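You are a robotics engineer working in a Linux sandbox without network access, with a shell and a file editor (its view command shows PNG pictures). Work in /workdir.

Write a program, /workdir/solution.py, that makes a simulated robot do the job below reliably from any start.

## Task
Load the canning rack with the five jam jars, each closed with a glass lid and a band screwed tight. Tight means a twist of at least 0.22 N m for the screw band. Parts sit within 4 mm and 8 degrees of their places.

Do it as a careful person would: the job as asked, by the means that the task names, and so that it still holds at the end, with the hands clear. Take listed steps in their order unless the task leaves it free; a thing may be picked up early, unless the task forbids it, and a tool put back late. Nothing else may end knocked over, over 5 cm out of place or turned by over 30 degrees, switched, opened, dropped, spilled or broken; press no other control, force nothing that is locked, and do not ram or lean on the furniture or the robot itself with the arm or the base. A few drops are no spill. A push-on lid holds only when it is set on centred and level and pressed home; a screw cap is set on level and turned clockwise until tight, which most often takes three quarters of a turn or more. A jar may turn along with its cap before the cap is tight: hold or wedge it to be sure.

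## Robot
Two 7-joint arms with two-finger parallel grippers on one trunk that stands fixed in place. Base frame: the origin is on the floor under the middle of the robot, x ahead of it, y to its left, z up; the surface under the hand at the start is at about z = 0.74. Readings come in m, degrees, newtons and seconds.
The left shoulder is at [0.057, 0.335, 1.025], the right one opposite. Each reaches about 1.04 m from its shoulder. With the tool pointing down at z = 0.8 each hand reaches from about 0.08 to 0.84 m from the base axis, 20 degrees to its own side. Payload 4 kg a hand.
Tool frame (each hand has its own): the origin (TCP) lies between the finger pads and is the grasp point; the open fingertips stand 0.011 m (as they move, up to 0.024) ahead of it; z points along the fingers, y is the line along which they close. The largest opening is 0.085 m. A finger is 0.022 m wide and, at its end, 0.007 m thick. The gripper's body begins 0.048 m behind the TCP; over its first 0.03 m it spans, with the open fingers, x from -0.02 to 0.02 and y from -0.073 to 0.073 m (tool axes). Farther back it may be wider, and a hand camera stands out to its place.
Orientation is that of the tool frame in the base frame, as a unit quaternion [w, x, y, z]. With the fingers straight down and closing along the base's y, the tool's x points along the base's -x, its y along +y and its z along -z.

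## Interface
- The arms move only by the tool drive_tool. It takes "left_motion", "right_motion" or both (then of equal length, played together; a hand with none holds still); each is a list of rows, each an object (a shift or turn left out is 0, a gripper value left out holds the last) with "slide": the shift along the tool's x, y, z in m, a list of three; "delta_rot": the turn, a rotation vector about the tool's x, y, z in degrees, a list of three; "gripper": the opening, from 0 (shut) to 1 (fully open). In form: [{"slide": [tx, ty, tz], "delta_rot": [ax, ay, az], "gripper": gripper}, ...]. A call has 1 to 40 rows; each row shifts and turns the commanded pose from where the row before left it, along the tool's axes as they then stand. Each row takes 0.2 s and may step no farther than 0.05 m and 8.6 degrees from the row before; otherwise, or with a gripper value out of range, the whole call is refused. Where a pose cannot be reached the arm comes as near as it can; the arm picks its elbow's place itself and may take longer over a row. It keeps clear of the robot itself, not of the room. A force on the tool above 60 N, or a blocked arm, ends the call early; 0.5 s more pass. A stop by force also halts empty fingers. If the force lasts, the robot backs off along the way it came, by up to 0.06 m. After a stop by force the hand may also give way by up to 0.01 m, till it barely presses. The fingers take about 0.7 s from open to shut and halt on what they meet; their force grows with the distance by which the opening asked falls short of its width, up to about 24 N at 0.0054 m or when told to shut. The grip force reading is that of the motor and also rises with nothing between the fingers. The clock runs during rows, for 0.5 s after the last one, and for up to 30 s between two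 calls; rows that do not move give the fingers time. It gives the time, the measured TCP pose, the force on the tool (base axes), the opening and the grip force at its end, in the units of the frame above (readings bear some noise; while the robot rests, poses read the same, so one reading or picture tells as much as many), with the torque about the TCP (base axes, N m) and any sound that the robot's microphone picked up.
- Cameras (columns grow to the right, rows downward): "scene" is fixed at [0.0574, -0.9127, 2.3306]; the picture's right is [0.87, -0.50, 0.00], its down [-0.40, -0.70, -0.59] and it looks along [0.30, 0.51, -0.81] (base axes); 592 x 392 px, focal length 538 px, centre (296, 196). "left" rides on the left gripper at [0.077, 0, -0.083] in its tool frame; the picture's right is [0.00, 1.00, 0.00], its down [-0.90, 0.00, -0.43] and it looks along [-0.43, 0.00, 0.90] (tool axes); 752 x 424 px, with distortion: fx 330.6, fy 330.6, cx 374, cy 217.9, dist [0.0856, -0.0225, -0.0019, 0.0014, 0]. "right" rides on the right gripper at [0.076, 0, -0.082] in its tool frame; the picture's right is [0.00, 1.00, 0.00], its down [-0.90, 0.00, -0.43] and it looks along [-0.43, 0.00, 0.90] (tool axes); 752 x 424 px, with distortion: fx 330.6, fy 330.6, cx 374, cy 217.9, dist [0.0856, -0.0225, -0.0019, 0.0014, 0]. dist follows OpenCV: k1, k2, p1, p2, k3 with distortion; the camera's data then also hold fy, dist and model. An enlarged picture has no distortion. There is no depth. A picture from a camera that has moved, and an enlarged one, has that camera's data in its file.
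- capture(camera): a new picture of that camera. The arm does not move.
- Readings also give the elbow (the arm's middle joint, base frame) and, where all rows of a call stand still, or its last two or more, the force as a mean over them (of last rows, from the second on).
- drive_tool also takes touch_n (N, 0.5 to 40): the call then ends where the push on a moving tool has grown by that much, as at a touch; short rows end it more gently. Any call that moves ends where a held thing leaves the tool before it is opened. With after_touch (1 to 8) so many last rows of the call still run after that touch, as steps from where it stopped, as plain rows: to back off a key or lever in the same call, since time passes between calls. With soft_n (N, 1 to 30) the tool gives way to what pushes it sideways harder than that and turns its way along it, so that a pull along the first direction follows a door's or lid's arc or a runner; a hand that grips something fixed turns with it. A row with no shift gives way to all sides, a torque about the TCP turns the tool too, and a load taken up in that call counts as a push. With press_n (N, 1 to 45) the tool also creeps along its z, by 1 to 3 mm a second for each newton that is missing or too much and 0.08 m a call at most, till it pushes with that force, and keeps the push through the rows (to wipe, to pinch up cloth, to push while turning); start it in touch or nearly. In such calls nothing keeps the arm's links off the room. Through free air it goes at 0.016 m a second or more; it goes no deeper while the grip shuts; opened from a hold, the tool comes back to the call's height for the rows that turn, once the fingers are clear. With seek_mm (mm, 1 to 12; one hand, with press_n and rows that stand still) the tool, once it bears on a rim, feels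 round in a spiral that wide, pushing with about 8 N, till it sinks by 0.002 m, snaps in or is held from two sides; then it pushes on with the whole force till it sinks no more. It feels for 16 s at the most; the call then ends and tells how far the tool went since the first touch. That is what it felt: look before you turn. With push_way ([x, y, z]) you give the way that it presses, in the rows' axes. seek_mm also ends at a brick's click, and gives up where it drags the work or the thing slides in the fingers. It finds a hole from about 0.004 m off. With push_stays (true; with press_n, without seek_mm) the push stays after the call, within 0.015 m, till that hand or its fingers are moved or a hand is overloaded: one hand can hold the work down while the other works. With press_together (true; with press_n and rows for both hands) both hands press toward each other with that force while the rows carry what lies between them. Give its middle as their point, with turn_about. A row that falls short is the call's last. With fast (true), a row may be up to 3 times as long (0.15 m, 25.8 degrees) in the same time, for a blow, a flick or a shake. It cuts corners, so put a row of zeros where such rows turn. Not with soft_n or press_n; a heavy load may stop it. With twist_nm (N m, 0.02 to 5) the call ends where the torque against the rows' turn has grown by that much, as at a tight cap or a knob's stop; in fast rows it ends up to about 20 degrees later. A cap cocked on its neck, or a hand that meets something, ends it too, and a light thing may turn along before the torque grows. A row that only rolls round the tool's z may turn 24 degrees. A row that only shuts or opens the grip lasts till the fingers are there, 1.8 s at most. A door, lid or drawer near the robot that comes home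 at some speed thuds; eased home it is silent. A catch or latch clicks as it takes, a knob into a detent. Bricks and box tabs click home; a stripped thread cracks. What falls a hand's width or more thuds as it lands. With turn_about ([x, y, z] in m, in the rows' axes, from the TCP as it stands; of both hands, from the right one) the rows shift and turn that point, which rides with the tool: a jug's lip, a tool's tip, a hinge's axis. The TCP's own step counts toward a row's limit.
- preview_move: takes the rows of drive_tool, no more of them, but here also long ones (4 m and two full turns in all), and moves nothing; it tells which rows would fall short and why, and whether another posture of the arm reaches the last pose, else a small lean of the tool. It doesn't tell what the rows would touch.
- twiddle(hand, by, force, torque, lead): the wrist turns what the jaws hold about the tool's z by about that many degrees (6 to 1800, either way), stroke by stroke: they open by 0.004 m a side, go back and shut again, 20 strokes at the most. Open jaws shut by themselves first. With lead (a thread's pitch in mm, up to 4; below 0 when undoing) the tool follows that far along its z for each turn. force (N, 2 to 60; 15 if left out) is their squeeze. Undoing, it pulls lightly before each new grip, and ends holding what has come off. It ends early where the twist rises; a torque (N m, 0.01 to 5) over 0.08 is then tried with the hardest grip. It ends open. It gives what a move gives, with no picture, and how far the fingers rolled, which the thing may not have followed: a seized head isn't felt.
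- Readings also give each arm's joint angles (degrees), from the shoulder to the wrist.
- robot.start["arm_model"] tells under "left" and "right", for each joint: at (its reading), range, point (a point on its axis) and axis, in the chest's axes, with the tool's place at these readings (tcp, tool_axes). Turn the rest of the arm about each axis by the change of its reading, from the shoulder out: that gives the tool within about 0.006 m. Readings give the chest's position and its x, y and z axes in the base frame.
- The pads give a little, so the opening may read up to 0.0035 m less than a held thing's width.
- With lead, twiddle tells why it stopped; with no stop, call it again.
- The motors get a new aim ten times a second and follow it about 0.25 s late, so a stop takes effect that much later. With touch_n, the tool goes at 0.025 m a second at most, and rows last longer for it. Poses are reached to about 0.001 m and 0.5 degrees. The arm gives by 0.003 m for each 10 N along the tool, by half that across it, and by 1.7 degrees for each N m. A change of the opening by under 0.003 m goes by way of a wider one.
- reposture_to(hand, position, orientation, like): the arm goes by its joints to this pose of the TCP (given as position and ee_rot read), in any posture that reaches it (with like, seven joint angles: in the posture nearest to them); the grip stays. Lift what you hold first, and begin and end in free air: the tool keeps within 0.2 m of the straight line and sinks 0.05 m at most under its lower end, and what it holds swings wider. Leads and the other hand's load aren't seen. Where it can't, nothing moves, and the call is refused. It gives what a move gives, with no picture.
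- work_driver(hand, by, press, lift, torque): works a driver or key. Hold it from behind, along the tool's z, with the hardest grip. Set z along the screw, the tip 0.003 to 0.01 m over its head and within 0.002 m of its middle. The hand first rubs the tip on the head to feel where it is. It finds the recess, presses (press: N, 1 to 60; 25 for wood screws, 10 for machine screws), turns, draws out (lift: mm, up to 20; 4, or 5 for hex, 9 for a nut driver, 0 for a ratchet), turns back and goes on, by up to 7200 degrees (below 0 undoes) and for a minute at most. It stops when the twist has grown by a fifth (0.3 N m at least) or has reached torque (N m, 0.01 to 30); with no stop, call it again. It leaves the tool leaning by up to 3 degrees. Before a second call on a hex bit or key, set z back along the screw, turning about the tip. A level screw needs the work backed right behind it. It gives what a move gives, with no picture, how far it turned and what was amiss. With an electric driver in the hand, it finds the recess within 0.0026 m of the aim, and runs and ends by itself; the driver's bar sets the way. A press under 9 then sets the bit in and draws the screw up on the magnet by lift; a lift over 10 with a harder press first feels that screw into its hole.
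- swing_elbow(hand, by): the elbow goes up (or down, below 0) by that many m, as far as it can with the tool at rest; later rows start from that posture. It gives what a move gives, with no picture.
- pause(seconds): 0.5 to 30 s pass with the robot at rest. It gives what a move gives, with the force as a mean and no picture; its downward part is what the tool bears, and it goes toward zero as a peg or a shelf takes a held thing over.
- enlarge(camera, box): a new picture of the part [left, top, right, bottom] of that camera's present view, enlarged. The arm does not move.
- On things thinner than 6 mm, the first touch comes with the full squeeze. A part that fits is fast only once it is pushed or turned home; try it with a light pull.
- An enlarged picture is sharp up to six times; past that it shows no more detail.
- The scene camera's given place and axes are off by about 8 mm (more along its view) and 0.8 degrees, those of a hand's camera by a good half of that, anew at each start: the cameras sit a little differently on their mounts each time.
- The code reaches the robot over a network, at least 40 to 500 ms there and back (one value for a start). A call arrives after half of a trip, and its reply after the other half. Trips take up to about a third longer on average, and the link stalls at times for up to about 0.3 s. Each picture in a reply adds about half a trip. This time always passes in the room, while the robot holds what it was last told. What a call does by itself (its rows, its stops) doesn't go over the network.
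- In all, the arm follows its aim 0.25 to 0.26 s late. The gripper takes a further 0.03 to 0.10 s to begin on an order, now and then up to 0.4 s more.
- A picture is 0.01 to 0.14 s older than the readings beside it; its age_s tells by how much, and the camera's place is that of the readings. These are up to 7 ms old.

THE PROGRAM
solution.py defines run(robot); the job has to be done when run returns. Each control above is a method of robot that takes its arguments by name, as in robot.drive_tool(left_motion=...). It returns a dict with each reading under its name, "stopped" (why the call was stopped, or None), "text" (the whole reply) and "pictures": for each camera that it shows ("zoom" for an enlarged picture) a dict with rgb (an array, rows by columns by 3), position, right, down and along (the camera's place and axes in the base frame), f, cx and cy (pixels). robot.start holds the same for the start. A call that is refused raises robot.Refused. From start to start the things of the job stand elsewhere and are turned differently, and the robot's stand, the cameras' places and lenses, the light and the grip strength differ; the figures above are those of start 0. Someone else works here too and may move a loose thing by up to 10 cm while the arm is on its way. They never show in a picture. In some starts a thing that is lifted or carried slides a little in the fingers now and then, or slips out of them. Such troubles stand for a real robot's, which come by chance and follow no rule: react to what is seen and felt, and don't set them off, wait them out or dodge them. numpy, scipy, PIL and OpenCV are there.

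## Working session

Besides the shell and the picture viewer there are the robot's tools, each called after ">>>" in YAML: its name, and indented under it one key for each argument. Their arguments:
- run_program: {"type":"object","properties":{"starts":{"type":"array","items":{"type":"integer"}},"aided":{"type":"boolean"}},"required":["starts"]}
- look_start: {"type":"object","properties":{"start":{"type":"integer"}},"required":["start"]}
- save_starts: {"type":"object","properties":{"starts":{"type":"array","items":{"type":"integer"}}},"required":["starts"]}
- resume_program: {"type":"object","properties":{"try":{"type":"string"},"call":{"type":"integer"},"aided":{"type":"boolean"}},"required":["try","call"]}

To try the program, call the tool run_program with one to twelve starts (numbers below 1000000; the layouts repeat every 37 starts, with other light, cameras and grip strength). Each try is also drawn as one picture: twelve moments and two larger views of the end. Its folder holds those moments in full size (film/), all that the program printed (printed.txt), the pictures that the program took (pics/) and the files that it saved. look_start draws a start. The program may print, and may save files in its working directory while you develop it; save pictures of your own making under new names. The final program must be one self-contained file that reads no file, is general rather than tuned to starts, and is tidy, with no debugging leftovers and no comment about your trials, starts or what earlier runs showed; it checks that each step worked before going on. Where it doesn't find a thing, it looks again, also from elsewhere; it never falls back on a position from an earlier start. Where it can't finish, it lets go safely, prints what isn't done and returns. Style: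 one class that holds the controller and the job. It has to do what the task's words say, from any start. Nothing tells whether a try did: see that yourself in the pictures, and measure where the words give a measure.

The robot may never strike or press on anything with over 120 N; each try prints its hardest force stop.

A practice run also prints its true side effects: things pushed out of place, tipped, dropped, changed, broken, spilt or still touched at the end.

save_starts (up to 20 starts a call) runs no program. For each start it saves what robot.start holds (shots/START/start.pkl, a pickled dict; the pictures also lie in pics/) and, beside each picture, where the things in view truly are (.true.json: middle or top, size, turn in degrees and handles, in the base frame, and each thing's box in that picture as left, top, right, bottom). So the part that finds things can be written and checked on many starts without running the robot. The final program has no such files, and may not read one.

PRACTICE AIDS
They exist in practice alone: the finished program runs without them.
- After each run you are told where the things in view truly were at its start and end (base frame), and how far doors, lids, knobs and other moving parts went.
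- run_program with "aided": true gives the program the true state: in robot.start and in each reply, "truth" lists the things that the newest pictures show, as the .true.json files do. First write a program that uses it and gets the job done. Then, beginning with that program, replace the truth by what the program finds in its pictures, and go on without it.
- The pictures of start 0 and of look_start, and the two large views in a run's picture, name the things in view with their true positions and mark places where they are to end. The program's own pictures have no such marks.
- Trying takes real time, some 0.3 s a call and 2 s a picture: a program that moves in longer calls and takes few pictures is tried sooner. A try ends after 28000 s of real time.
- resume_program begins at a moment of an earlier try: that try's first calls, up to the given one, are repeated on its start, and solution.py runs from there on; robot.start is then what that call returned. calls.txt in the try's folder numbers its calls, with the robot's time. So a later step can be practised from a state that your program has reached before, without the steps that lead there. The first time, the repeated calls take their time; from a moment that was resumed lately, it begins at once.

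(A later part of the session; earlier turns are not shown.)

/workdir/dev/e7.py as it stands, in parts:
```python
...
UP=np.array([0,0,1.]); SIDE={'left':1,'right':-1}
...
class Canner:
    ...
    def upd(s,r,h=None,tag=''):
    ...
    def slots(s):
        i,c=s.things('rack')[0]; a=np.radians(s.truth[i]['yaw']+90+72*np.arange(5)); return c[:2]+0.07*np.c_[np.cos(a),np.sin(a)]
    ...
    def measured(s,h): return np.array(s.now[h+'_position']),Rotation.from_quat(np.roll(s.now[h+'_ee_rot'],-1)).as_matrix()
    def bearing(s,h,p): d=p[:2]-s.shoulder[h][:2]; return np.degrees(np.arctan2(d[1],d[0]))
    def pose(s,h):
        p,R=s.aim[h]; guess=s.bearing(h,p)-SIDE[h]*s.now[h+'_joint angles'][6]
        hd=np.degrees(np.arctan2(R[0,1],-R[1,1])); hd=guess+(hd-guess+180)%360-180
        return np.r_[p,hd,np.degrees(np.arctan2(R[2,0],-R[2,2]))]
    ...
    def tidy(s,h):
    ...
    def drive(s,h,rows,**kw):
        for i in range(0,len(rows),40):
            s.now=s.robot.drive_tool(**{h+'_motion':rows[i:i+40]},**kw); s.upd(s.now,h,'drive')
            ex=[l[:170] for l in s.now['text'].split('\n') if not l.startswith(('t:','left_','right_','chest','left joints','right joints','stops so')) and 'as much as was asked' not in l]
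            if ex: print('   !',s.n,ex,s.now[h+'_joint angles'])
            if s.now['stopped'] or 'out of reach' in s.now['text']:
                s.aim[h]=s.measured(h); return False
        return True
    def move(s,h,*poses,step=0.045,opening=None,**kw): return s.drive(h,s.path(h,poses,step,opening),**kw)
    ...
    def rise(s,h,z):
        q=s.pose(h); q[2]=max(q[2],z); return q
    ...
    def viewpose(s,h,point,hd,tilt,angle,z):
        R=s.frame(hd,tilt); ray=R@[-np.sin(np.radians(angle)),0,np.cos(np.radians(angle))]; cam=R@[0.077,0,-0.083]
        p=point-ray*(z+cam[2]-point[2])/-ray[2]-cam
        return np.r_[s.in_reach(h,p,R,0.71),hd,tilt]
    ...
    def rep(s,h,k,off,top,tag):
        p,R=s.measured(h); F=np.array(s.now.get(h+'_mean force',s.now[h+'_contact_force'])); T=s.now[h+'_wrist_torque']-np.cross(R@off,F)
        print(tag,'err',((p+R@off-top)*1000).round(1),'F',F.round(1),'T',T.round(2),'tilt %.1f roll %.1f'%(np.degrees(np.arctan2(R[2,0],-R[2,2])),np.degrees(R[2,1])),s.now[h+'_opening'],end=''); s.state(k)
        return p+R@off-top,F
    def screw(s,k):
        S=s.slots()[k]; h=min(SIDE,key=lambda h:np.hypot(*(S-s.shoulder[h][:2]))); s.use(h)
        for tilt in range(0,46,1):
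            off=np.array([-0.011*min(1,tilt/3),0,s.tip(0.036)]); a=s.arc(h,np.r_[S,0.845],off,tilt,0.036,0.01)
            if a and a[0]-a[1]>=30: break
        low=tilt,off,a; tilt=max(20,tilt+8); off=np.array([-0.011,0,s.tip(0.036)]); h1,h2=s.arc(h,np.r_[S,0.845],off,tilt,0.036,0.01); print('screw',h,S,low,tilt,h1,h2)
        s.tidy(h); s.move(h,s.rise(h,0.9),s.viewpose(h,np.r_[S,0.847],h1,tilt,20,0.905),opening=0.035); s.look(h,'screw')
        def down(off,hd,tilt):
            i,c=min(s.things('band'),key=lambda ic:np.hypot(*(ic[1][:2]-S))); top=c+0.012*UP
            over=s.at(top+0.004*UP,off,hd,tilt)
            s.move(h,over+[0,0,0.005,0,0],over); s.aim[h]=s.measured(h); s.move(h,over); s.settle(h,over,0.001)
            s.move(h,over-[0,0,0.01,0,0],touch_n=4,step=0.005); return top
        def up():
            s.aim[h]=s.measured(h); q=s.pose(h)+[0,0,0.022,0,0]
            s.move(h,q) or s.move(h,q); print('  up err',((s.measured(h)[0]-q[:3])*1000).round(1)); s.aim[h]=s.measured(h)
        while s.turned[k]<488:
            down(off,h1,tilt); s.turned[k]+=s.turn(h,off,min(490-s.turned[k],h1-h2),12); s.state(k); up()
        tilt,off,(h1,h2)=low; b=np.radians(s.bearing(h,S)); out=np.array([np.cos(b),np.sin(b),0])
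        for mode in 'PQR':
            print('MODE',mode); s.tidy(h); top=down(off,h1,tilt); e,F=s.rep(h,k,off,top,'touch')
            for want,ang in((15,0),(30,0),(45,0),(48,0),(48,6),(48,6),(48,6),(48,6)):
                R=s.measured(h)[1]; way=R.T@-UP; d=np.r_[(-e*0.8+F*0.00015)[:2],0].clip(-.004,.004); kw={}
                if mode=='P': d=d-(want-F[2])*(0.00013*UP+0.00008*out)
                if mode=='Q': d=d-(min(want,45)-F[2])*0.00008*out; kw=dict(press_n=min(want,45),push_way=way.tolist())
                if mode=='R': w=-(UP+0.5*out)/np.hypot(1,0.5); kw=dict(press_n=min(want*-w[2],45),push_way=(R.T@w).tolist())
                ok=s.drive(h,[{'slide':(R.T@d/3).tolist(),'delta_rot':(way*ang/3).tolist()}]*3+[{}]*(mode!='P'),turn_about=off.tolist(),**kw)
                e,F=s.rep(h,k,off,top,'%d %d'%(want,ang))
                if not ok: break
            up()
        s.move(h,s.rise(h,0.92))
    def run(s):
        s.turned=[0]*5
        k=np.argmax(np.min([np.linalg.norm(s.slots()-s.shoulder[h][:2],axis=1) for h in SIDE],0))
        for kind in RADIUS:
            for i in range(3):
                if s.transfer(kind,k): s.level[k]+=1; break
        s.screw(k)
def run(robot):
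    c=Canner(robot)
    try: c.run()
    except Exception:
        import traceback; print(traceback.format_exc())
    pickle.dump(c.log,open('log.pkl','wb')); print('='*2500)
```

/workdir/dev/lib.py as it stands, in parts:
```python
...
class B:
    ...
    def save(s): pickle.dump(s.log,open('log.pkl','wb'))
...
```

>>> run_program:
  starts: [7,12,6,2]
  aided: true

```text
start 7: the program ran to its end; ended at 188 s after 111 calls; force stops 0; side effects: none; picture: runs/012_start7/film.png
truly, at the start (base frame, m): canning rack middle [0.704, 0.017, 0.757], turned -87.0 degrees; apricot jam jar middle [0.46, 0.066, 0.783], turned 35.0 degrees; glass jar lid middle [0.396, -0.096, 0.748], turned -135.0 degrees; apricot jam jar middle [0.479, 0.293, 0.783], turned -137.0 degrees; glass jar lid middle [0.513, -0.11, 0.748], turned -66.0 degrees; apricot jam jar middle [0.678, 0.348, 0.783], turned -34.0 degrees; glass jar lid middle [0.665, -0.154, 0.748], turned -29.0 degrees; apricot jam jar middle [0.497, 0.166, 0.783], turned -124.0 degrees; glass jar lid middle [0.812, -0.386, 0.748], turned -179.0 degrees; apricot jam jar middle [0.707, 0.475, 0.783], turned 139.0 degrees; glass jar lid middle [0.386, -0.219, 0.748], turned -30.0 degrees; screw band middle [0.553, -0.359, 0.752], turned 66.0 degrees; screw band middle [0.463, -0.365, 0.752], turned -166.0 degrees; screw band middle [0.877, -0.238, 0.752], turned 66.0 degrees; screw band middle [0.763, -0.185, 0.752], turned -74.0 degrees; screw band middle [0.725, -0.288, 0.752], turned -36.0 degrees
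truly, at the end (base frame, m): canning rack middle [0.704, 0.017, 0.757], turned -87.0 degrees; apricot jam jar middle [0.46, 0.066, 0.783], turned 35.0 degrees; glass jar lid middle [0.396, -0.096, 0.748], turned -135.0 degrees; apricot jam jar middle [0.479, 0.293, 0.783], turned -137.0 degrees; glass jar lid middle [0.513, -0.11, 0.748], turned -66.0 degrees; apricot jam jar middle [0.678, 0.348, 0.783], turned -34.0 degrees; glass jar lid middle [0.665, -0.154, 0.748], turned -29.0 degrees; apricot jam jar middle [0.497, 0.166, 0.783], turned -124.0 degrees; glass jar lid middle [0.774, 0.023, 0.832], turned -178.0 degrees; apricot jam jar middle [0.774, 0.022, 0.788], turned 75.0 degrees; glass jar lid middle [0.386, -0.219, 0.748], turned -30.0 degrees; screw band middle [0.553, -0.359, 0.752], turned 66.0 degrees; screw band middle [0.463, -0.365, 0.752], turned -166.0 degrees; screw band middle [0.774, 0.022, 0.831], turned -6.0 degrees; screw band middle [0.763, -0.185, 0.752], turned -74.0 degrees; screw band middle [0.725, -0.288, 0.752], turned -36.0 degrees
=============================================================================================================================================================================================================================================================================================================================================================================================================================================================================================================================================================================================================================================================================================================================================================================================================================================================================================================================================================================================================================================================================================================================================================================================================================================================================================================================================================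======================================================================================================================================================================================================================================================================================================================================================================================================================================================================================================================================================================================================================================================================================================================================================================================================================================================================================================================================================================================================================================================================================================================================================================================================================================

start 12: the program ran to its end; ended at 191 s after 99 calls; force stops 0; side effects: none; picture: runs/012_start12/film.png
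truly, at the start (base frame, m): canning rack middle [0.731, 0.113, 0.757], turned -174.0 degrees; apricot jam jar middle [0.739, 0.406, 0.783], turned 69.0 degrees; glass jar lid middle [0.599, -0.185, 0.748], turned -92.0 degrees; apricot jam jar middle [0.494, 0.269, 0.783], turned -89.0 degrees; glass jar lid middle [0.661, -0.119, 0.748], turned 87.0 degrees; apricot jam jar middle [0.708, 0.552, 0.783], turned 90.0 degrees; glass jar lid middle [0.454, -0.1, 0.748], turned -81.0 degrees; apricot jam jar middle [0.531, 0.125, 0.783], turned 16.0 degrees; glass jar lid middle [0.489, 0.019, 0.748], turned 39.0 degrees; apricot jam jar middle [0.579, 0.445, 0.783], turned -114.0 degrees; glass jar lid middle [0.573, -0.31, 0.748], turned 119.0 degrees; screw band middle [0.898, -0.314, 0.752], turned -172.0 degrees; screw band middle [0.619, -0.423, 0.752], turned -14.0 degrees; screw band middle [0.739, -0.065, 0.752], turned -87.0 degrees; screw band middle [0.753, -0.155, 0.752], turned 96.0 degrees; screw band middle [0.689, -0.285, 0.752], turned 2.0 degrees
truly, at the end (base frame, m): canning rack middle [0.731, 0.113, 0.757], turned -174.0 degrees; apricot jam jar middle [0.739, 0.406, 0.783], turned 69.0 degrees; glass jar lid middle [0.599, -0.185, 0.748], turned -92.0 degrees; apricot jam jar middle [0.494, 0.269, 0.783], turned -89.0 degrees; glass jar lid middle [0.798, 0.097, 0.832], turned 67.0 degrees; apricot jam jar middle [0.799, 0.098, 0.788], turned 19.0 degrees; glass jar lid middle [0.454, -0.1, 0.748], turned -81.0 degrees; apricot jam jar middle [0.531, 0.125, 0.783], turned 16.0 degrees; glass jar lid middle [0.489, 0.019, 0.748], turned 39.0 degrees; apricot jam jar middle [0.579, 0.445, 0.783], turned -114.0 degrees; screw band middle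 [0.799, 0.098, 0.831], turned 108.0 degrees; screw band middle [0.619, -0.423, 0.752], turned -14.0 degrees; screw band middle [0.739, -0.065, 0.752], turned -87.0 degrees; screw band middle [0.753, -0.155, 0.752], turned 96.0 degrees; screw band middle [0.689, -0.285, 0.752], turned 2.0 degrees; leaflet middle [0.996, 0.029, 0.873], turned -94.0 degrees
==========================================================================================================================================================================================================================================================================================================================================================================================================================================================================================================================================================================================================================================================================================================================================================================================================================================================================================================================================================================================================================================================================================================================================================================================================================================================================================================================================================================================================================================================================================================================================================================================================================================================================================================================================================================================================================================================================================================================================================================================================================================================================================================================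=========================================================================================================================================================================================================================================================================================================================================================================================================================================================================

start 6: the program ran to its end; ended at 167 s after 98 calls; force stops 0; side effects: none; picture: runs/012_start6/film.png
truly, at the start (base frame, m): canning rack middle [0.666, 0.004, 0.757], turned -90.0 degrees; apricot jam jar middle [0.429, 0.14, 0.783], turned -166.0 degrees; glass jar lid middle [0.742, -0.313, 0.748], turned -109.0 degrees; apricot jam jar middle [0.538, 0.305, 0.783], turned -167.0 degrees; glass jar lid middle [0.82, -0.062, 0.748], turned 111.0 degrees; apricot jam jar middle [0.606, 0.453, 0.783], turned -150.0 degrees; glass jar lid middle [0.597, -0.333, 0.748], turned 125.0 degrees; apricot jam jar middle [0.579, 0.192, 0.783], turned 37.0 degrees; glass jar lid middle [0.59, -0.194, 0.748], turned -149.0 degrees; apricot jam jar middle [0.739, 0.362, 0.783], turned 146.0 degrees; glass jar lid middle [0.474, -0.108, 0.748], turned -126.0 degrees; screw band middle [0.746, -0.153, 0.752], turned -1.0 degrees; screw band middle [0.521, -0.363, 0.752], turned -179.0 degrees; screw band middle [0.502, -0.001, 0.752], turned 138.0 degrees; screw band middle [0.764, -0.417, 0.752], turned -33.0 degrees; screw band middle [0.495, -0.197, 0.752], turned 34.0 degrees
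truly, at the end (base frame, m): canning rack middle [0.667, 0.004, 0.757], turned -90.0 degrees; apricot jam jar middle [0.429, 0.14, 0.783], turned -166.0 degrees; glass jar lid middle [0.742, -0.313, 0.748], turned -109.0 degrees; apricot jam jar middle [0.538, 0.305, 0.783], turned -167.0 degrees; glass jar lid middle [0.737, 0.006, 0.832], turned 128.0 degrees; apricot jam jar middle [0.606, 0.453, 0.783], turned -150.0 degrees; glass jar lid middle [0.597, -0.333, 0.748], turned 125.0 degrees; apricot jam jar middle [0.579, 0.192, 0.783], turned 37.0 degrees; glass jar lid middle [0.59, -0.194, 0.748], turned -149.0 degrees; apricot jam jar middle [0.737, 0.006, 0.788], turned 106.0 degrees; glass jar lid middle [0.474, -0.108, 0.748], turned -126.0 degrees; screw band middle [0.737, 0.006, 0.831], turned -42.0 degrees; screw band middle [0.521, -0.363, 0.752], turned -179.0 degrees; screw band middle [0.502, -0.001, 0.752], turned 138.0 degrees; screw band middle [0.764, -0.417, 0.752], turned -33.0 degrees; screw band middle [0.495, -0.197, 0.752], turned 34.0 degrees
=========================================================================================================================================================================================================================================================================================================================================================================================================================================================================================================================================================================================================================================================================================================================================================================================================================================================================================================================================================================================================================================================================================================================================================================================================================================================================================================================================================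==========================================================================================================================================================================================================================================================================================================================================================================================================================================================================================================================================================================================================================================================================================================================================================================================================================================================================================================================================================================================================================================================================================================================================================================================================================================

start 2: the program ran to its end; ended at 169 s after 100 calls; force stops 0; side effects: none; picture: runs/012_start2/film.png
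truly, at the start (base frame, m): canning rack middle [0.679, -0.036, 0.757], turned 175.0 degrees; apricot jam jar middle [0.501, 0.115, 0.783], turned 150.0 degrees; glass jar lid middle [0.498, -0.074, 0.748], turned -108.0 degrees; apricot jam jar middle [0.411, 0.155, 0.783], turned 84.0 degrees; glass jar lid middle [0.494, -0.283, 0.748], turned 80.0 degrees; apricot jam jar middle [0.732, 0.168, 0.783], turned -17.0 degrees; glass jar lid middle [0.483, -0.497, 0.748], turned 72.0 degrees; apricot jam jar middle [0.571, 0.21, 0.783], turned 8.0 degrees; glass jar lid middle [0.475, 0.005, 0.748], turned -6.0 degrees; apricot jam jar middle [0.665, 0.457, 0.783], turned -61.0 degrees; glass jar lid middle [0.736, -0.226, 0.748], turned -64.0 degrees; screw band middle [0.666, -0.366, 0.752], turned -111.0 degrees; screw band middle [0.624, -0.276, 0.752], turned 84.0 degrees; screw band middle [0.46, -0.178, 0.752], turned 151.0 degrees; screw band middle [0.407, -0.312, 0.752], turned -105.0 degrees; screw band middle [0.911, -0.334, 0.752], turned -35.0 degrees
truly, at the end (base frame, m): canning rack middle [0.679, -0.036, 0.757], turned 175.0 degrees; apricot jam jar middle [0.501, 0.115, 0.783], turned 150.0 degrees; glass jar lid middle [0.498, -0.074, 0.748], turned -108.0 degrees; apricot jam jar middle [0.411, 0.155, 0.783], turned 84.0 degrees; glass jar lid middle [0.494, -0.283, 0.748], turned 80.0 degrees; apricot jam jar middle [0.725, 0.019, 0.788], turned -71.0 degrees; glass jar lid middle [0.483, -0.497, 0.748], turned 72.0 degrees; apricot jam jar middle [0.571, 0.21, 0.783], turned 8.0 degrees; glass jar lid middle [0.475, 0.005, 0.748], turned -6.0 degrees; apricot jam jar middle [0.665, 0.457, 0.783], turned -61.0 degrees; glass jar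 lid middle [0.724, 0.019, 0.832], turned -73.0 degrees; screw band middle [0.666, -0.366, 0.752], turned -111.0 degrees; screw band middle [0.624, -0.276, 0.752], turned 84.0 degrees; screw band middle [0.46, -0.178, 0.752], turned 151.0 degrees; screw band middle [0.407, -0.312, 0.752], turned -105.0 degrees; screw band middle [0.725, 0.019, 0.831], turned -66.0 degrees
=========================================================================================================================================================================================================================================================================================================================================================================================================================================================================================================================================================================================================================================================================================================================================================================================================================================================================================================================================================================================================================================================================================================================================================================================================================================================================================================================================================================================================================================================================================================================================================================================================================================================================================================================================================================================================================================================================================================================================================================================================================================================================================================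==========================================================================================================================================================================================================================================================================================================================================================================================================================================================================================
```

```bash
cd /workdir; for s in 7 2; do sed -n '/^screw/,$p' runs/012_start$s/printed.txt | grep -v "^===" | sed 's/  */ /g; s/rack .*//' | cut -c1-190; done
```

```text
screw left [0.7739 0.0207] (17, array([-0.011, 0. , 0.023]), (np.float64(-8.675711411216923), np.float64(-38.67571141121692))) 25 21.324288588783077 -68.67571141121692
 turn 57 104.8 l [0.7757 0.0197 0.8719] [-68. 25.] [-1.7, 2.4, 10.4] [0.03, 0.11, 0.0] 0.0353 0.8
 rel -132.0 z 0.835 0 jar [2.1 0.3] 92.0 0 
 up err [-0.2 0.6 -9.5]
 turn 63 115.6 l [0.7775 0.0181 0.8706] [-69. 25.] [-3.0, -1.8, 11.4] [-0.06, 0.15, 0.02] 0.0357 1.9
 rel 142.0 z 0.834 0 jar [2.1 0.3] 91.0 0 
 up err [ 0.9 4.7 -12.2]
 turn 68 125.7 l [0.7768 0.0187 0.8697] [-68. 26.] [-5.0, -0.5, 12.0] [-0.02, 0.21, 0.04] 0.0358 2.7
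 rel 58.0 z 0.833 0 jar [2.1 0.3] 91.0 0 
 up err [ -1. 2.1 -11.7]
 turn 73 135.6 l [0.7773 0.0185 0.8686] [-68. 25.] [-2.0, -1.1, 11.4] [-0.1, 0.17, 0.01] 0.0355 1.4
 rel -30.0 z 0.832 0 jar [2.1 0.3] 92.0 0 
 up err [ 1. 1. -10.5]
 turn 78 146.4 l [0.7782 0.0192 0.868 ] [-39. 26.] [-1.0, 0.4, 10.4] [-0.06, 0.13, 0.09] 0.0353 0.4
 rel -79.0 z 0.831 0 jar [2.1 0.3] 86.0 0 
 up err [ -1.4 0.8 -14.1]
MODE P
touch err [-0.2 0.2 -0. ] F [-0.8 -1.2 0.2] T [0.04 0.01 0.03] tilt 17.0 roll -0.0 0.0353 rel -79.0 z 0.831 0 jar [2.1 0.3] 86.0 0 
15 0 err [-1. 0.6 -0. ] F [ 0.8 -0.5 1.9] T [ 0.01 -0.01 -0. ] tilt 17.2 roll -0.0 0.0353 rel -79.0 z 0.831 0 jar [2.1 0.3] 86.0 0 
30 0 err [-1.3 0.6 -0.2] F [ 1. -1.2 5.5] T [ 0.03 -0.01 0.03] tilt 17.4 roll 0.1 0.0353 rel -79.0 z 0.831 0 jar [1.1 0.3] 86.0 0 
45 0 err [-2.6 1. -0.3] F [ 1.2 -1.4 8.7] T [ 0.07 0.01 -0. ] tilt 17.7 roll 0.2 0.0353 rel -79.0 z 0.831 0 jar [0.1 0.3] 86.0 0 
48 0 err [-2.3 0.9 -0.5] F [-0.7 0.5 13.6] T [ 0.06 0.05 -0.01] tilt 17.8 roll 0.2 0.0354 rel -79.0 z 0.831 0 jar [0.1 0.3] 86.0 0 
48 6 err [-1.4 1.1 -0.8] F [ 0.5 -0.7 18.7] T [ 0.04 -0.06 0.07] tilt 18.4 roll 0.3 0.0357 rel -79.0 z 0.831 0 jar [1.1 0.3] 81.0 0 
48 6 err [-1.5 1. -0.9] F [-0.3 1.1 22.2] T [-0.07 0.03 0.14] tilt 18.5 roll 0.2 0.0357 rel -80.0 z 0.831 0 jar [1.1 0.3] 76.0 0 
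48 6 err [-1.2 0. -1. ] F [ 0.7 -0.4 24.4] T [-0.03 0.03 0.1 ] tilt 18.7 roll 0.0 0.0364 rel -81.0 z 0.831 0 jar [ 1.1 -0.7] 71.0 0 
48 6 err [-1.5 0.2 -1. ] F [ 0.1 -0.8 26.9] T [-0.06 0.04 0.16] tilt 19.0 roll 0.2 0.0364 rel -81.0 z 0.831 0 jar [ 0.1 -0.7] 65.0 0 
 MOVED call 91 162.6 drive 8 glass jar lid [0.775, 0.02, 0.832] [0.772, 0.022, 0.832] 0 172.0 172.0 [0.7746, 0.0206, 0.8681]
 up err [ -2.4 0.9 -21.2]
MODE Q
 ! 92 ['stopped in row 5 (left hand): the held thing left the tool; the commanded pose is now the measured one'] [24.6, 64.4, 0.7, 33.1, 2.6, 66.5, -10.7]
touch err [ 0.7 0.6 -0. ] F [ 0.1 -0.3 1.1] T [-0.01 -0. 0.02] tilt 17.0 roll -0.1 0.0351 rel -81.0 z 0.831 0 jar [0.1 0.3] 75.0 0 
15 0 err [ 1.1 0.3 -0.5] F [-1.5 0.8 11.9] T [0.05 0.01 0. ] tilt 17.8 roll -0.1 0.0359 rel -81.0 z 0.831 0 jar [0.1 0.3] 75.0 0 
30 0 err [ 1.4 0. -1.1] F [-4. 2.3 27.4] T [ 0.17 -0.01 0.04] tilt 18.6 roll -0.1 0.0369 rel -81.0 z 0.831 0 jar [0.1 0.3] 75.0 0 
 ! 98 ['stopped in row 4 (left hand): the arm was blocked; the commanded pose is now the measured one'] [26.5, 62.3, 3.3, 38.8, 3.3, 60.2, -18.1]
45 0 err [ 2.4 -0.1 -0.3] F [0.5 0.5 2.6] T [-0.01 0.07 0. ] tilt 19.7 roll -0.1 0.0352 rel -81.0 z 0.831 0 jar [ 0.1 -0.7] 75.0 0 
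 ! 99 ['stopped in row 1 (left hand): the held thing left the tool; the commanded pose is now the measured one'] [26.3, 61.7, 3.2, 37.0, 3.2, 62.4, -17.8]
 up err [-0.3 0.3 0.1]
MODE R
touch err [-0.1 0.8 -0.1] F [-0.9 0.1 1.3] T [-0.01 -0.07 0.01] tilt 17.0 roll 0.2 0.0352 rel -81.0 z 0.831 0 jar [ 0.1 -0.7] 75.0 0 
15 0 err [-2.4 2. -0.5] F [ 2.1 0.3 11.4] T [ 0.05 0. -0.02] tilt 17.9 roll 0.4 0.0353 rel -80.0 z 0.831 0 jar [-0.9 1.3] 75.0 0 
30 0 err [-2.4 2.4 -0.9] F [ 3.2 0.2 24.3] T [ 0.08 -0. -0.05] tilt 19.0 roll 0.5 0.0356 rel -80.0 z 0.831 0 jar [0.1 1.3] 75.0 0 
 ! 108 ['stopped in row 4 (left hand): the arm was blocked; the commanded pose is now the measured one'] [26.0, 60.9, 2.9, 42.1, 3.0, 57.3, -17.7]
45 0 err [-1.6 2.6 -0.2] F [-0.8 -0.6 3.1] T [ 0.11 0.01 -0. ] tilt 20.4 roll 0.8 0.0348 rel -81.0 z 0.831 0 jar [0.1 1.3] 75.0 0 
 ! 109 ['stopped in row 1 (left hand): the held thing left the tool; the commanded pose is now the measured one'] [26.0, 61.0, 2.8, 41.8, 2.9, 57.6, -17.7]
 up err [ 0.1 -1.1 -1.5]
screw left [0.7249 0.0168] (10, array([-0.011, 0. , 0.023]), (np.float64(-0.47112161820187026), np.float64(-50.47112161820187))) 20 34.52887838179813 -85.47112161820186
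 tidy [14.8, 3.8, 42.0, 117.2, -5.8, 55.8, 30.2] [14.8, 3.8, 42.0, 117.2, -5.8, 55.8, 30.2] 1.0 [ 2. 2.4 -1. ]
 turn 58 104.7 l [0.7258 0.0143 0.8703] [-85. 20.] [-3.4, 0.5, 11.7] [0.03, 0.21, 0.05] 0.0361 1.8
 rel -143.0 z 0.834 0 jar [1.1 1.2] -46.0 0 
 up err [ 0.8 1.3 -11.2]
 turn 63 116.4 l [0.7269 0.0125 0.8693] [-86. 21.] [-1.0, -0.7, 11.7] [-0.01, 0.17, 0.05] 0.0332 0.1
 rel 107.0 z 0.832 0 jar [1.1 1.2] -46.0 0 
 up err [ -1.7 2.7 -12.8]
 turn 70 130.6 l [0.7266 0.0116 0.8679] [-85. 21.] [-2.2, -1.3, 11.4] [0.0, 0.27, 0.04] 0.0357 1.9
 rel 7.0 z 0.831 0 jar [1.1 2.2] -53.0 0 
 up err [ 1.3 2.3 -9.7]
MODE P
touch err [ 0.8 -0.2 0. ] F [-0.2 0.8 0.3] T [-0.04 0.04 0.01] tilt 10.0 roll -0.0 0.0351 rel 7.0 z 0.831 0 jar [1.1 2.2] -53.0 0 
15 0 err [-0.7 1. 0. ] F [ 1.3 -0.7 2.7] T [-0.02 -0.02 0.02] tilt 10.2 roll 0.1 0.0351 rel 7.0 z 0.831 0 jar [0.1 2.2] -53.0 0 
30 0 err [-1.7 0.8 -0.3] F [ 1.5 -1.2 6.3] T [ 0.04 -0.04 -0.04] tilt 10.4 roll 0.2 0.0351 rel 7.0 z 0.831 0 jar [-0.9 2.2] -53.0 0 
45 0 err [-1.7 0.9 -0.5] F [ 1.4 -0.8 10.3] T [0.02 0.01 0. ] tilt 10.6 roll 0.3 0.0358 rel 7.0 z 0.831 0 jar [-0.9 2.2] -53.0 0 
48 0 err [-1.6 0.9 -0.7] F [ 1.4 -0.2 15.5] T [ 0.07 0.04 -0.01] tilt 10.9 roll 0.3 0.0358 rel 7.0 z 0.831 0 jar [-0.9 2.2] -53.0 0 
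48 6 err [-2.4 0.7 -0.9] F [ 0.3 0.2 19.7] T [0.09 0.03 0.1 ] tilt 11.1 roll 0.4 0.0359 rel 5.0 z 0.831 0 jar [-1.9 1.2] -57.0 0 
48 6 err [-2.3 0.6 -1. ] F [-1. 0.2 23.1] T [ 0.03 -0.02 0.09] tilt 10.9 roll 0.4 0.0362 rel 6.0 z 0.831 0 jar [-1.9 1.2] -63.0 0 
48 6 err [-1.4 0.8 -1.1] F [-1.3 -0.1 26.9] T [ 0.05 -0. 0.12] tilt 11.4 roll 0.5 0.0367 rel 5.0 z 0.831 0 jar [-0.9 2.2] -68.0 0 
48 6 err [-0.8 0.9 -1.1] F [-0.2 -0.2 29.1] T [-0. 0.02 0.11] tilt 11.9 roll 0.5 0.0367 rel 5.0 z 0.831 0 jar [-0.9 2.2] -74.0 0 
 up err [ -2. 0.2 -21.2]
MODE Q
 ! 84 ['stopped in row 4 (left hand): the held thing left the tool; the commanded pose is now the measured one'] [27.3, 62.7, 4.4, 35.6, -0.9, 72.4, -16.5]
touch err [-0.1 0.1 0. ] F [0.8 0.3 0.7] T [-0.01 0. -0.02] tilt 10.1 roll 0.3 0.0354 rel 5.0 z 0.831 0 jar [-0.9 1.2] -70.0 0 
15 0 err [ 0.6 -0.2 -0.5] F [-2.6 1. 13.7] T [ 0.11 -0.02 0.02] tilt 10.4 roll 0.3 0.0356 rel 5.0 z 0.831 0 jar [0.1 0.2] -70.0 0 
30 0 err [ 0.8 0.2 -1. ] F [-3. 1.9 27.6] T [ 0.11 -0.01 -0.02] tilt 11.0 roll 0.5 0.0365 rel 5.0 z 0.831 0 jar [0.1 0.2] -70.0 0 
 ! 89 ['stopped in row 4 (left hand): the arm was blocked; the commanded pose is now the measured one'] [28.5, 61.9, 6.5, 37.5, -1.3, 69.9, -25.4]
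45 0 err [ 1.9 0.2 -0.3] F [-1.8 -0.3 3.1] T [ 0.07 -0. -0. ] tilt 11.7 roll 0.7 0.0352 rel 4.0 z 0.831 0 jar [1.1 1.2] -70.0 0 
 ! 90 ['stopped in row 1 (left hand): the held thing left the tool; the commanded pose is now the measured one'] [28.5, 61.9, 6.5, 37.5, -1.2, 70.0, -25.5]
 up err [ 0.5 -0.6 -0.4]
MODE R
touch err [-0.6 -0.4 -0.1] F [-1. -0.6 1.9] T [ 0.04 -0.03 -0.01] tilt 9.9 roll 0.1 0.0352 rel 4.0 z 0.831 0 jar [2.1 1.2] -70.0 0 
15 0 err [-1.6 0.2 -0.6] F [ 2.5 -1.3 10.7] T [ 0.09 -0.02 -0.02] tilt 10.8 roll 0.4 0.0355 rel 4.0 z 0.831 0 jar [1.1 1.2] -70.0 0 
30 0 err [-2.6 1.5 -1. ] F [ 3.6 -1.8 23.7] T [ 0.08 -0.05 0.01] tilt 11.7 roll 0.8 0.0366 rel 4.0 z 0.831 0 jar [0.1 2.2] -70.0 0 
 ! 97 ['stopped in row 4 (left hand): the arm was blocked; the commanded pose is now the measured one'] [28.5, 60.3, 6.3, 41.3, -1.2, 66.6, -25.3]
45 0 err [-1.8 1.6 -0.1] F [-1.2 0.1 2.4] T [ 0.07 -0. 0.06] tilt 12.6 roll 1.2 0.0353 rel 5.0 z 0.831 0 jar [0.1 2.2] -71.0 0 
 ! 98 ['stopped in row 1 (left hand): the held thing left the tool; the commanded pose is now the measured one'] [28.6, 60.3, 6.3, 41.0, -1.1, 66.9, -25.4]
 up err [ 0.1 0.2 -1.3]
```

```bash
cd /workdir && sed -n 76,84p runs/012_start7/calls.txt | cut -c1-150; python3 - <<'E'
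s=open('dev/e7.py').read()
a=s.index("        s.tidy(h); s.move(h,s.rise(h,0.9),s.viewpose(h,np.r_[S,0.847]"); b=s.index("        def down(")
s=s[:a]+s[b:]
a=s.index("        def up():"); 
s=s[:a]+'''        def up():
            p=s.measured(h)[0]; s.aim[h]=s.measured(h); q=s.pose(h)+[0,0,0.045,0,0]
            ok=s.move(h,q,step=0.015); print('  up',ok,((s.measured(h)[0]-q[:3])*1000).round(1)); s.aim[h]=s.measured(h)
            s.move(h,q-[0,0,0.02,0,0]); s.aim[h]=s.measured(h)
        up()
        tilt,off,(h1,h2)=low; b=np.radians(s.bearing(h,S)); out=np.array([np.cos(b),np.sin(b),0])
        print('T1'); top=down(off,h1,tilt); R=s.measured(h)[1]; way=R.T@-UP; w=R.T@-(UP+0.12*out); tot=0
        for d in(0.012,0.01,0.003,0.003,0.003,0.003,0.003,0.002,0,0):
            ok=s.drive(h,[{'slide':(w*d/3).tolist(),'delta_rot':(way*1).tolist()}]*3,turn_about=off.tolist()); tot+=d
            e,F=s.rep(h,k,off,top,'%.3f'%tot)
            if not ok or F[2]>50: break
        up()
        print('T2'); top=down(off,h1,tilt); R=s.measured(h)[1]; way=R.T@-UP; F=np.zeros(3)
        for want in(12,24,34,42,45,45,45):
            d=-(want-F[2])*0.00033*out
            ok=s.drive(h,[{'slide':(R.T@d/4).tolist(),'delta_rot':(way*1).tolist()}]*4,press_n=want)
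            e,F=s.rep(h,k,off,top,'%d'%want)
            if not ok: break
        up()
        for tw in(0.24,0.28,0.33,0.4):
            print('T3',tw); top=down(off,h1,tilt); R=s.measured(h)[1]; way=R.T@-UP; w=R.T@-(UP+0.12*out); w/=np.linalg.norm(w)
            s.now=s.robot.drive_tool(**{h+'_motion':[{'delta_rot':(way*0.3).tolist()}]*8+[{'delta_rot':(way*1.5).tolist()}]*14},press_n=45,push_way=w.tolist(),turn_about=off.tolist(),twist_nm=tw)
            s.upd(s.now,h); print(s.now['stopped']); s.rep(h,k,off,top,'end'); up()
        print('T4'); top=down(off,h1,tilt); R=s.measured(h)[1]; way=R.T@-UP; w=R.T@-(UP+0.12*out); w/=np.linalg.norm(w)
        for want in(20,30,33,35,37,39,41,43,45):
            ok=s.drive(h,[{'delta_rot':(way*0.8).tolist()}]*4,press_n=want,push_way=w.tolist(),turn_about=off.tolist(),push_stays=True)
            e,F=s.rep(h,k,off,top,'%d'%want)
            if not ok: break
        print(s.now['text']); up()
    def run(s):
        s.turned=[0]*5; s.busy='left'
        k=np.argmax(np.min([np.linalg.norm(s.slots()-s.shoulder[h][:2],axis=1) for h in SIDE],0))
        s.screw(k)
def run(robot):
    c=Canner(robot)
    try: c.run()
    except Exception:
        import traceback; print(traceback.format_exc())
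    print('='*2500)
'''
open('dev/e8.py','w').write(s); open('solution.py','w').write(s)
E
```

```text
76 142.2 s drive_tool
77 143.7 s drive_tool
78 146.4 s drive_tool
79 147.3 s drive_tool
80 148.9 s drive_tool
81 149.8 s drive_tool
82 151.3 s drive_tool
83 152.6 s drive_tool
84 153.9 s drive_tool
```

>>> resume_program:
  try: "012_start7"
  call: 79
  aided: true

```text
start 7: the program ran to its end; ended at 235 s after 59 calls; force stops 0; side effects: none; picture: runs/013_start7/film.png
truly, at the start (base frame, m): canning rack middle [0.704, 0.017, 0.757], turned -87.0 degrees; apricot jam jar middle [0.46, 0.066, 0.783], turned 35.0 degrees; glass jar lid middle [0.396, -0.096, 0.748], turned -135.0 degrees; apricot jam jar middle [0.479, 0.293, 0.783], turned -137.0 degrees; glass jar lid middle [0.513, -0.11, 0.748], turned -66.0 degrees; apricot jam jar middle [0.678, 0.348, 0.783], turned -34.0 degrees; glass jar lid middle [0.665, -0.154, 0.748], turned -29.0 degrees; apricot jam jar middle [0.497, 0.166, 0.783], turned -124.0 degrees; glass jar lid middle [0.812, -0.386, 0.748], turned -179.0 degrees; apricot jam jar middle [0.707, 0.475, 0.783], turned 139.0 degrees; glass jar lid middle [0.386, -0.219, 0.748], turned -30.0 degrees; screw band middle [0.553, -0.359, 0.752], turned 66.0 degrees; screw band middle [0.463, -0.365, 0.752], turned -166.0 degrees; screw band middle [0.877, -0.238, 0.752], turned 66.0 degrees; screw band middle [0.763, -0.185, 0.752], turned -74.0 degrees; screw band middle [0.725, -0.288, 0.752], turned -36.0 degrees
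truly, at the end (base frame, m): canning rack middle [0.706, 0.017, 0.757], turned -87.0 degrees; apricot jam jar middle [0.46, 0.066, 0.783], turned 35.0 degrees; glass jar lid middle [0.396, -0.096, 0.748], turned -135.0 degrees; apricot jam jar middle [0.479, 0.293, 0.783], turned -137.0 degrees; glass jar lid middle [0.513, -0.11, 0.748], turned -66.0 degrees; apricot jam jar middle [0.678, 0.348, 0.783], turned -34.0 degrees; glass jar lid middle [0.665, -0.154, 0.748], turned -29.0 degrees; apricot jam jar middle [0.497, 0.166, 0.783], turned -124.0 degrees; glass jar lid middle [0.778, 0.021, 0.832], turned 163.0 degrees; apricot jam jar middle [0.778, 0.021, 0.788], turned 57.0 degrees; glass jar lid middle [0.386, -0.219, 0.748], turned -30.0 degrees; screw band middle [0.553, -0.359, 0.752], turned 66.0 degrees; screw band middle [0.463, -0.365, 0.752], turned -166.0 degrees; screw band middle [0.778, 0.021, 0.831], turned -26.0 degrees; screw band middle [0.763, -0.185, 0.752], turned -74.0 degrees; screw band middle [0.725, -0.288, 0.752], turned -36.0 degrees
=============================================================================================================================================================================================================================================================================================================================================================================================================================================================================================================================================================================================================================================================================================================================================================================================================================================================================================================================================================================================================================================================================================================================================================================================================================================================================================================================================================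======================================================================================================================================================================================================================================================================================================================================================================================================================================================================================================================================================================================================================================================================================================================================================================================================================================================================================================================================================================================================================================================================================================================================================================================================================================
```

```bash
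cd /workdir; cat runs/013_start7/printed.txt | grep -v "^===" | sed 's/  */ /g' | cut -c1-190
```

```text
screw left [0.7739 0.0207] (17, array([-0.011, 0. , 0.023]), (np.float64(-8.675711411216923), np.float64(-38.67571141121692))) 25 21.324288588783077 -68.67571141121692
 up True [0. 1.5 1.9]
T1
0.012 err [ 0.9 -0.4 -0.4] F [-2.6 2. 12. ] T [-0.07 0.02 0.09] tilt 17.6 roll -0.2 0.0353 rel -78.0 z 0.831 0 jar [2.1 0.3] 85.0 0 rack [0.704, 0.017] -87.0
0.022 err [ 1.6 -0.3 -0.8] F [-3.7 0.4 21.2] T [0.05 0.01 0.1 ] tilt 18.2 roll 0.1 0.0364 rel -80.0 z 0.831 0 jar [1.1 0.3] 85.0 0 rack [0.705, 0.017] -87.0
0.025 err [ 2.3 -0.6 -1. ] F [-3.6 1.9 22.4] T [-0.04 0.02 0.07] tilt 18.3 roll -0.1 0.0364 rel -81.0 z 0.831 0 jar [1.1 0.3] 85.0 0 rack [0.705, 0.017] -87.0
0.028 err [ 2.6 -0.5 -1. ] F [-3.2 1.5 26.2] T [-0.03 0. 0.16] tilt 18.7 roll 0.1 0.0367 rel -81.0 z 0.831 0 jar [1.1 0.3] 83.0 0 rack [0.705, 0.017] -87.0
0.031 err [ 2.7 -0.4 -1.1] F [-1.3 1.2 26.1] T [-0.03 0.02 0.13] tilt 18.6 roll 0.0 0.0367 rel -81.0 z 0.831 0 jar [1.1 0.3] 80.0 0 rack [0.705, 0.017] -87.0
0.034 err [ 2.7 -1.2 -1.2] F [-4.6 2.5 30.2] T [-0.05 -0.01 0.1 ] tilt 18.9 roll -0.4 0.0375 rel -82.0 z 0.831 0 jar [1.1 0.3] 78.0 0 rack [0.705, 0.017] -87.0
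 ! 13 ['stopped in row 3 (left hand): the arm was blocked; the commanded pose is now the measured one'] [21.4, 64.0, -4.5, 34.9, 2.7, 62.5, 5.7]
0.037 err [ 3.8 -1.4 -0. ] F [-1. 0.5 2.9] T [-0.02 0.04 -0.03] tilt 18.7 roll -0.3 0.0353 rel -82.0 z 0.831 0 jar [1.1 0.3] 78.0 0 rack [0.705, 0.017] -87.0
 ! 14 ['stopped in row 1 (left hand): the held thing left the tool; the commanded pose is now the measured one'] [21.4, 64.0, -4.5, 35.0, 2.7, 62.4, 5.7]
 up False [ 0.1 0.1 -45. ]
T2
12 err [ 0.4 0.7 -0.5] F [-2.7 0.5 9.1] T [ 0.03 -0.06 0.05] tilt 17.2 roll 0.3 0.0357 rel -81.0 z 0.831 0 jar [1.1 0.3] 75.0 0 rack [0.705, 0.017] -87.0
24 err [ 2.2 0.3 -1.1] F [-3.7 0.1 19.6] T [0.05 0.02 0.1 ] tilt 18.2 roll 0.6 0.0365 rel -82.0 z 0.831 0 jar [2.1 0.3] 75.0 0 rack [0.705, 0.017] -87.0
34 err [ 3.7 0.1 -1.3] F [-5.2 -0.3 30.8] T [-0.12 0.07 0.08] tilt 18.8 roll 0.9 0.0377 rel -81.0 z 0.831 0 jar [2.1 0.3] 74.0 0 rack [0.705, 0.017] -87.0
 ! 22 ['stopped in row 4 (left hand): the arm was blocked; the commanded pose is now the measured one'] [21.2, 63.4, -4.2, 36.5, 2.1, 60.7, 1.1]
42 err [ 5.8 -0.6 0.1] F [-2.2 0.2 3. ] T [ 0.07 -0.02 0.06] tilt 19.4 roll 1.3 0.0351 rel -82.0 z 0.831 1 jar [2.1 0.3] 74.0 1 rack [0.705, 0.017] -87.0
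 ! 23 ['stopped in row 1 (left hand): the held thing left the tool; the commanded pose is now the measured one'] [21.3, 63.3, -4.1, 36.7, 2.2, 60.6, 1.0]
 up False [ -0.3 -0.7 -44.8]
T3 0.24
stopped in row 10 (left hand): the torque grew by the amount asked; the commanded pose is now the measured one
end err [ 0.9 -0.9 0.1] F [-1.6 0.9 3.3] T [ 0.04 -0.01 0.07] tilt 19.2 roll 0.2 0.0347 rel -82.0 z 0.831 0 jar [2.1 0.3] 74.0 0 rack [0.705, 0.017] -87.0
 up True [ 0.9 1.3 -3.6]
T3 0.28
stopped in row 15 (left hand): the torque grew by the amount asked; the commanded pose is now the measured one
end err [ 3.8 -3.6 -0.5] F [-1.9 1.5 4. ] T [0.01 0.02 0.02] tilt 19.5 roll 0.8 0.0353 rel -82.0 z 0.831 0 jar [1.1 0.3] 71.0 0 rack [0.706, 0.017] -87.0
 up True [ 0.1 1.5 -4.7]
T3 0.33
stopped in row 10 (left hand): the torque grew by the amount asked; the commanded pose is now the measured one
end err [ 1.9 -1.4 -0. ] F [-1.7 -0.1 3.5] T [ 0.1 -0. 0.03] tilt 19.4 roll 0.3 0.0348 rel -82.0 z 0.831 0 jar [2.1 0.3] 70.0 0 rack [0.706, 0.017] -87.0
 up True [ 1. 1.5 -3.2]
T3 0.4
stopped in row 17 (left hand): the torque grew by the amount asked; the commanded pose is now the measured one
end err [ 2.2 -9.3 -2.1] F [-1.5 -1.5 2.6] T [ 0.13 -0.11 -0. ] tilt 19.9 roll 0.8 0.0449 rel -83.0 z 0.832 2 jar [2.1 1.3] 66.0 2 rack [0.706, 0.017] -87.0
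 up True [ 0.6 0.6 -3. ]
T4
20 err [ 1.7 -0.5 -0.8] F [-0.2 0.6 16.4] T [0.03 0.01 0. ] tilt 18.4 roll 0.2 0.0356 rel -83.0 z 0.831 0 jar [2.1 0.3] 62.0 0 rack [0.706, 0.017] -87.0
30 err [ 2.6 -0.8 -1.2] F [-2.1 2.1 29.2] T [0.05 0. 0.17] tilt 18.8 roll -0.0 0.0366 rel -83.0 z 0.831 0 jar [ 2.1 -0.7] 60.0 0 rack [0.706, 0.017] -87.0
 ! 57 ['stopped in row 4 (left hand): the arm was blocked; the commanded pose is now the measured one'] [23.5, 63.4, -1.5, 36.3, 3.7, 61.3, -7.8]
33 err [ 3.3 -1.3 -0. ] F [-1.9 0.1 2.6] T [0.08 0. 0.03] tilt 19.2 roll 0.2 0.035 rel -82.0 z 0.831 0 jar [2.1 0.3] 57.0 0 rack [0.706, 0.017] -87.0
t: 233.2
left_position: [0.783, 0.0199, 0.8683]
left_ee_rot: [0.027, 0.975, -0.149, 0.165]
left_contact_force: [-1.9, 0.1, 2.6]
left_wrist_torque: [0.08, 0.06, 0.03]
left_opening: 0.035
left_finger_force: 0.2
left_joint angles: [23.5, 63.4, -1.5, 36.3, 3.7, 61.3, -7.8]
left_elbow: [0.406, 0.1859, 1.216]
right_position: [0.3598, -0.4522, 0.9785]
right_ee_rot: [-0.003, 0.999, 0.001, 0.043]
right_contact_force: [-0.4, -1.0, 0.1]
right_wrist_torque: [0.02, -0.02, -0.01]
right_opening: 0.0662
right_finger_force: 0.1
right_joint angles: [4.3, 3.5, 30.9, 117.1, -5.1, 55.7, 29.3]
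right_elbow: [0.0883, -0.3342, 1.446]
left joints allow a turn about the tool's z of: [190.0, -180.0]
chest position: [-0.0002, 0.0, 1.0249]
chest axes: [[1.0, 0.0, 0.0001], [0.0, 1.0, 0.0], [-0.0001, 0.0, 1.0]]
stops so far: 3
stopped in row 4 (left hand): the arm was blocked; the commanded pose is now the measured one
 ! 58 ['stopped in row 1 (left hand): the held thing left the tool; the commanded pose is now the measured one'] [23.5, 63.4, -1.5, 36.4, 3.7, 61.2, -7.7]
 up False [ -0.1 0. -45. ]
```

```bash
cd /workdir && cat dev/e6.py | cut -c1-220 | tail -40; ls runs/009_start0/film runs/009_start0/pics | head -30; cut -c1-200 runs/009_start0/printed.txt | head -50; grep -l "LOST\|SLIDE" runs/012*/printed.txt
```

```text
def run(robot):
    b=B(robot); h='right'; S=np.array([0.475,0.109])
    b.grip(h,0.066); b.move(h,[*S,0.845],R=b.cmd[h][1]@Z(-120)); b.show(h); b.grip(h,0.0); b.sync(h)
    b.move(h,[*S,0.95]); b.show(h); S=np.array([0.55,-0.1]); b.move(h,[*S,1.0]); b.show(h); b.cap(h)
    J=np.array(near(b,'jar',S)['centre']); print(J)
    z=np.array([1,-1,-0.1]); z=z/np.linalg.norm(z)
    for sg in (-1,1):
        x=np.array([0,0,sg])-z*z[2]*sg; x/=np.linalg.norm(x); R=np.array([x,np.cross(z,x),z]).T
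        try:
            b.s=robot.reposture_to(hand='left',position=(J-0.1*z).tolist(),orientation=m2q(R)); break
        except robot.Refused as e: print(e)
    b.sync('left'); b.show('left'); print(b.s['left_joint angles'])
    b.move('left',J+[0,0,-0.005],R,v=0.02); b.grip('left',0); b.show('left'); b.sync(h)
    def seq(f,a,n):
        T=[];A=[];F=[];T2=[]
        for i in range(n):
            b.move(h,R=b.cmd[h][1]@Z(a),n=1); T.append(b.s[h+'_wrist_torque'][2]); T2.append(b.s['left_wrist_torque'][2]); F.append(b.s[h+'_contact_force'][2])
            b.truth=b.s['truth']; A.append((near(b,'band',S)['yaw']-near(b,'jar',S)['yaw']+180)%360-180)
        b.show(h,'turn%s'%f); print(list(zip(A,T,T2)),np.mean(F))
    seq(0,7,2); seq(0,0.7,26); seq(0,2,8)
    print('='*1500)
runs/009_start0/film:
00_110s.png
01_117s.png
02_117s.png
03_137s.png
04_145s.png
05_145s.png
06_153s.png
07_153s.png
08_161s.png
09_170s.png
10_170s.png
11_174s.png

runs/009_start0/pics:
109_right.json
109_right.png
 t 116.7 r [0.4731 0.1074 0.8392] err [-1.9 -1.6 -5.8] [0.1 0.4 0. ] F [0.2, -0.2, -0.5] T [0.0, 0.01, 0.0] o 0.0659 0.1 
 t 119.8 r [0.4749 0.1083 0.949 ] err [-0.1 -0.7 -1. ] [0. 0. 0.] F [0.3, -0.2, -3.5] T [-0.02, 0.02, -0.01] o 0.0557 23.8 
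 t 121.8 r [ 0.5488 -0.1002  0.9991] err [-1.2 -0.2 -0.9] [0. 0. 0.] F [0.0, -0.7, -3.5] T [0.01, 0.02, 0.02] o 0.0557 23.7 
[ 0.55  -0.1    0.947]
 t 137.2 l [ 0.4797 -0.03    0.9546] err [0. 0. 0.] [0. 0. 0.] F [-1.6, 0.4, -0.1] T [0.0, -0.01, -0.04] o 0.0851 0.1 
[-8.6, 84.2, -65.8, 142.1, 12.3, -88.6, -109.1]
 t 141.1 l [ 0.5497 -0.0996  0.9416] err [-0.3  0.4 -0.4] [-0.1  0.2  0. ] F [-0.27, -0.18, 0.05] T [0.02, 0.18, 0.05] o 0.0538 24.0 
turn0 t 142.8 r [ 0.5497 -0.0998  0.9993] err [0.5 0.1 0.1] [ 0.   0.1 -0.1] F [0.9, 0.3, -4.5] T [0.05, 0.24, 0.04] o 0.0557 23.3 
[(-10.0, 0.02, -0.05), (-17.0, 0.04, -0.07)] -4.15
turn0 t 166.4 r [ 0.5496 -0.0998  0.9995] err [0.4 0.1 0.3] [ 0.3  0.  -1. ] F [0.0, -0.5, -4.9] T [-0.02, -0.01, 0.7] o 0.0557 23.8 
[(-18.0, -0.07, 0.05), (-19.0, 0.06, -0.06), (-20.0, -0.04, 0.07), (-20.0, -0.02, 0.03), (-21.0, -0.03, -0.01), (-21.0, 0.04, -0.03), (-22.0, 0.05, -0.09), (-23.0, 0.09, -0.06), (-23.0, 0.0, 0.01), (-
turn0 t 173.6 r [ 0.5501 -0.1005  1.0007] err [ 0.9 -0.6  1.5] [ 0.3 -0.1 -0. ] F [0.0, -0.3, -2.3] T [0.03, 0.05, 0.26] o 0.0555 22.9 
[(-30.0, 0.61, -0.6), (-30.0, 0.57, -0.58), (-30.0, 0.49, -0.46), (-30.0, 0.36, -0.34), (-30.0, 0.38, -0.34), (-30.0, 0.27, -0.29), (-30.0, 0.22, -0.26), (-30.0, 0.26, -0.2)] -3.65
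========================================================================================================================================================================================================
```

```bash
cd /workdir && sed -n 11p runs/009_start0/printed.txt; python3 - <<'E'
from PIL import Image
im=Image.open('runs/009_start0/film.png'); print(im.size)
w,h=im.size
im.crop((0,int(h*0.55),w,h)).save('tmp/a.png')
E
```

```text
[(-18.0, -0.07, 0.05), (-19.0, 0.06, -0.06), (-20.0, -0.04, 0.07), (-20.0, -0.02, 0.03), (-21.0, -0.03, -0.01), (-21.0, 0.04, -0.03), (-22.0, 0.05, -0.09), (-23.0, 0.09, -0.06), (-23.0, 0.0, 0.01), (-24.0, 0.14, -0.18), (-24.0, 0.13, -0.15), (-25.0, 0.21, -0.2), (-25.0, 0.06, -0.06), (-26.0, 0.28, -0.26), (-26.0, 0.36, -0.38), (-27.0, 0.24, -0.21), (-27.0, 0.4, -0.44), (-28.0, 0.43, -0.42), (-29.0, 0.55, -0.6), (-29.0, 0.62, -0.57), (-29.0, 0.62, -0.62), (-30.0, 0.68, -0.67), (-30.0, 0.69, -0.68), (-30.0, 0.66, -0.65), (-30.0, 0.67, -0.68), (-30.0, 0.7, -0.68)] -5.911538461538461
(1280, 1000)
```

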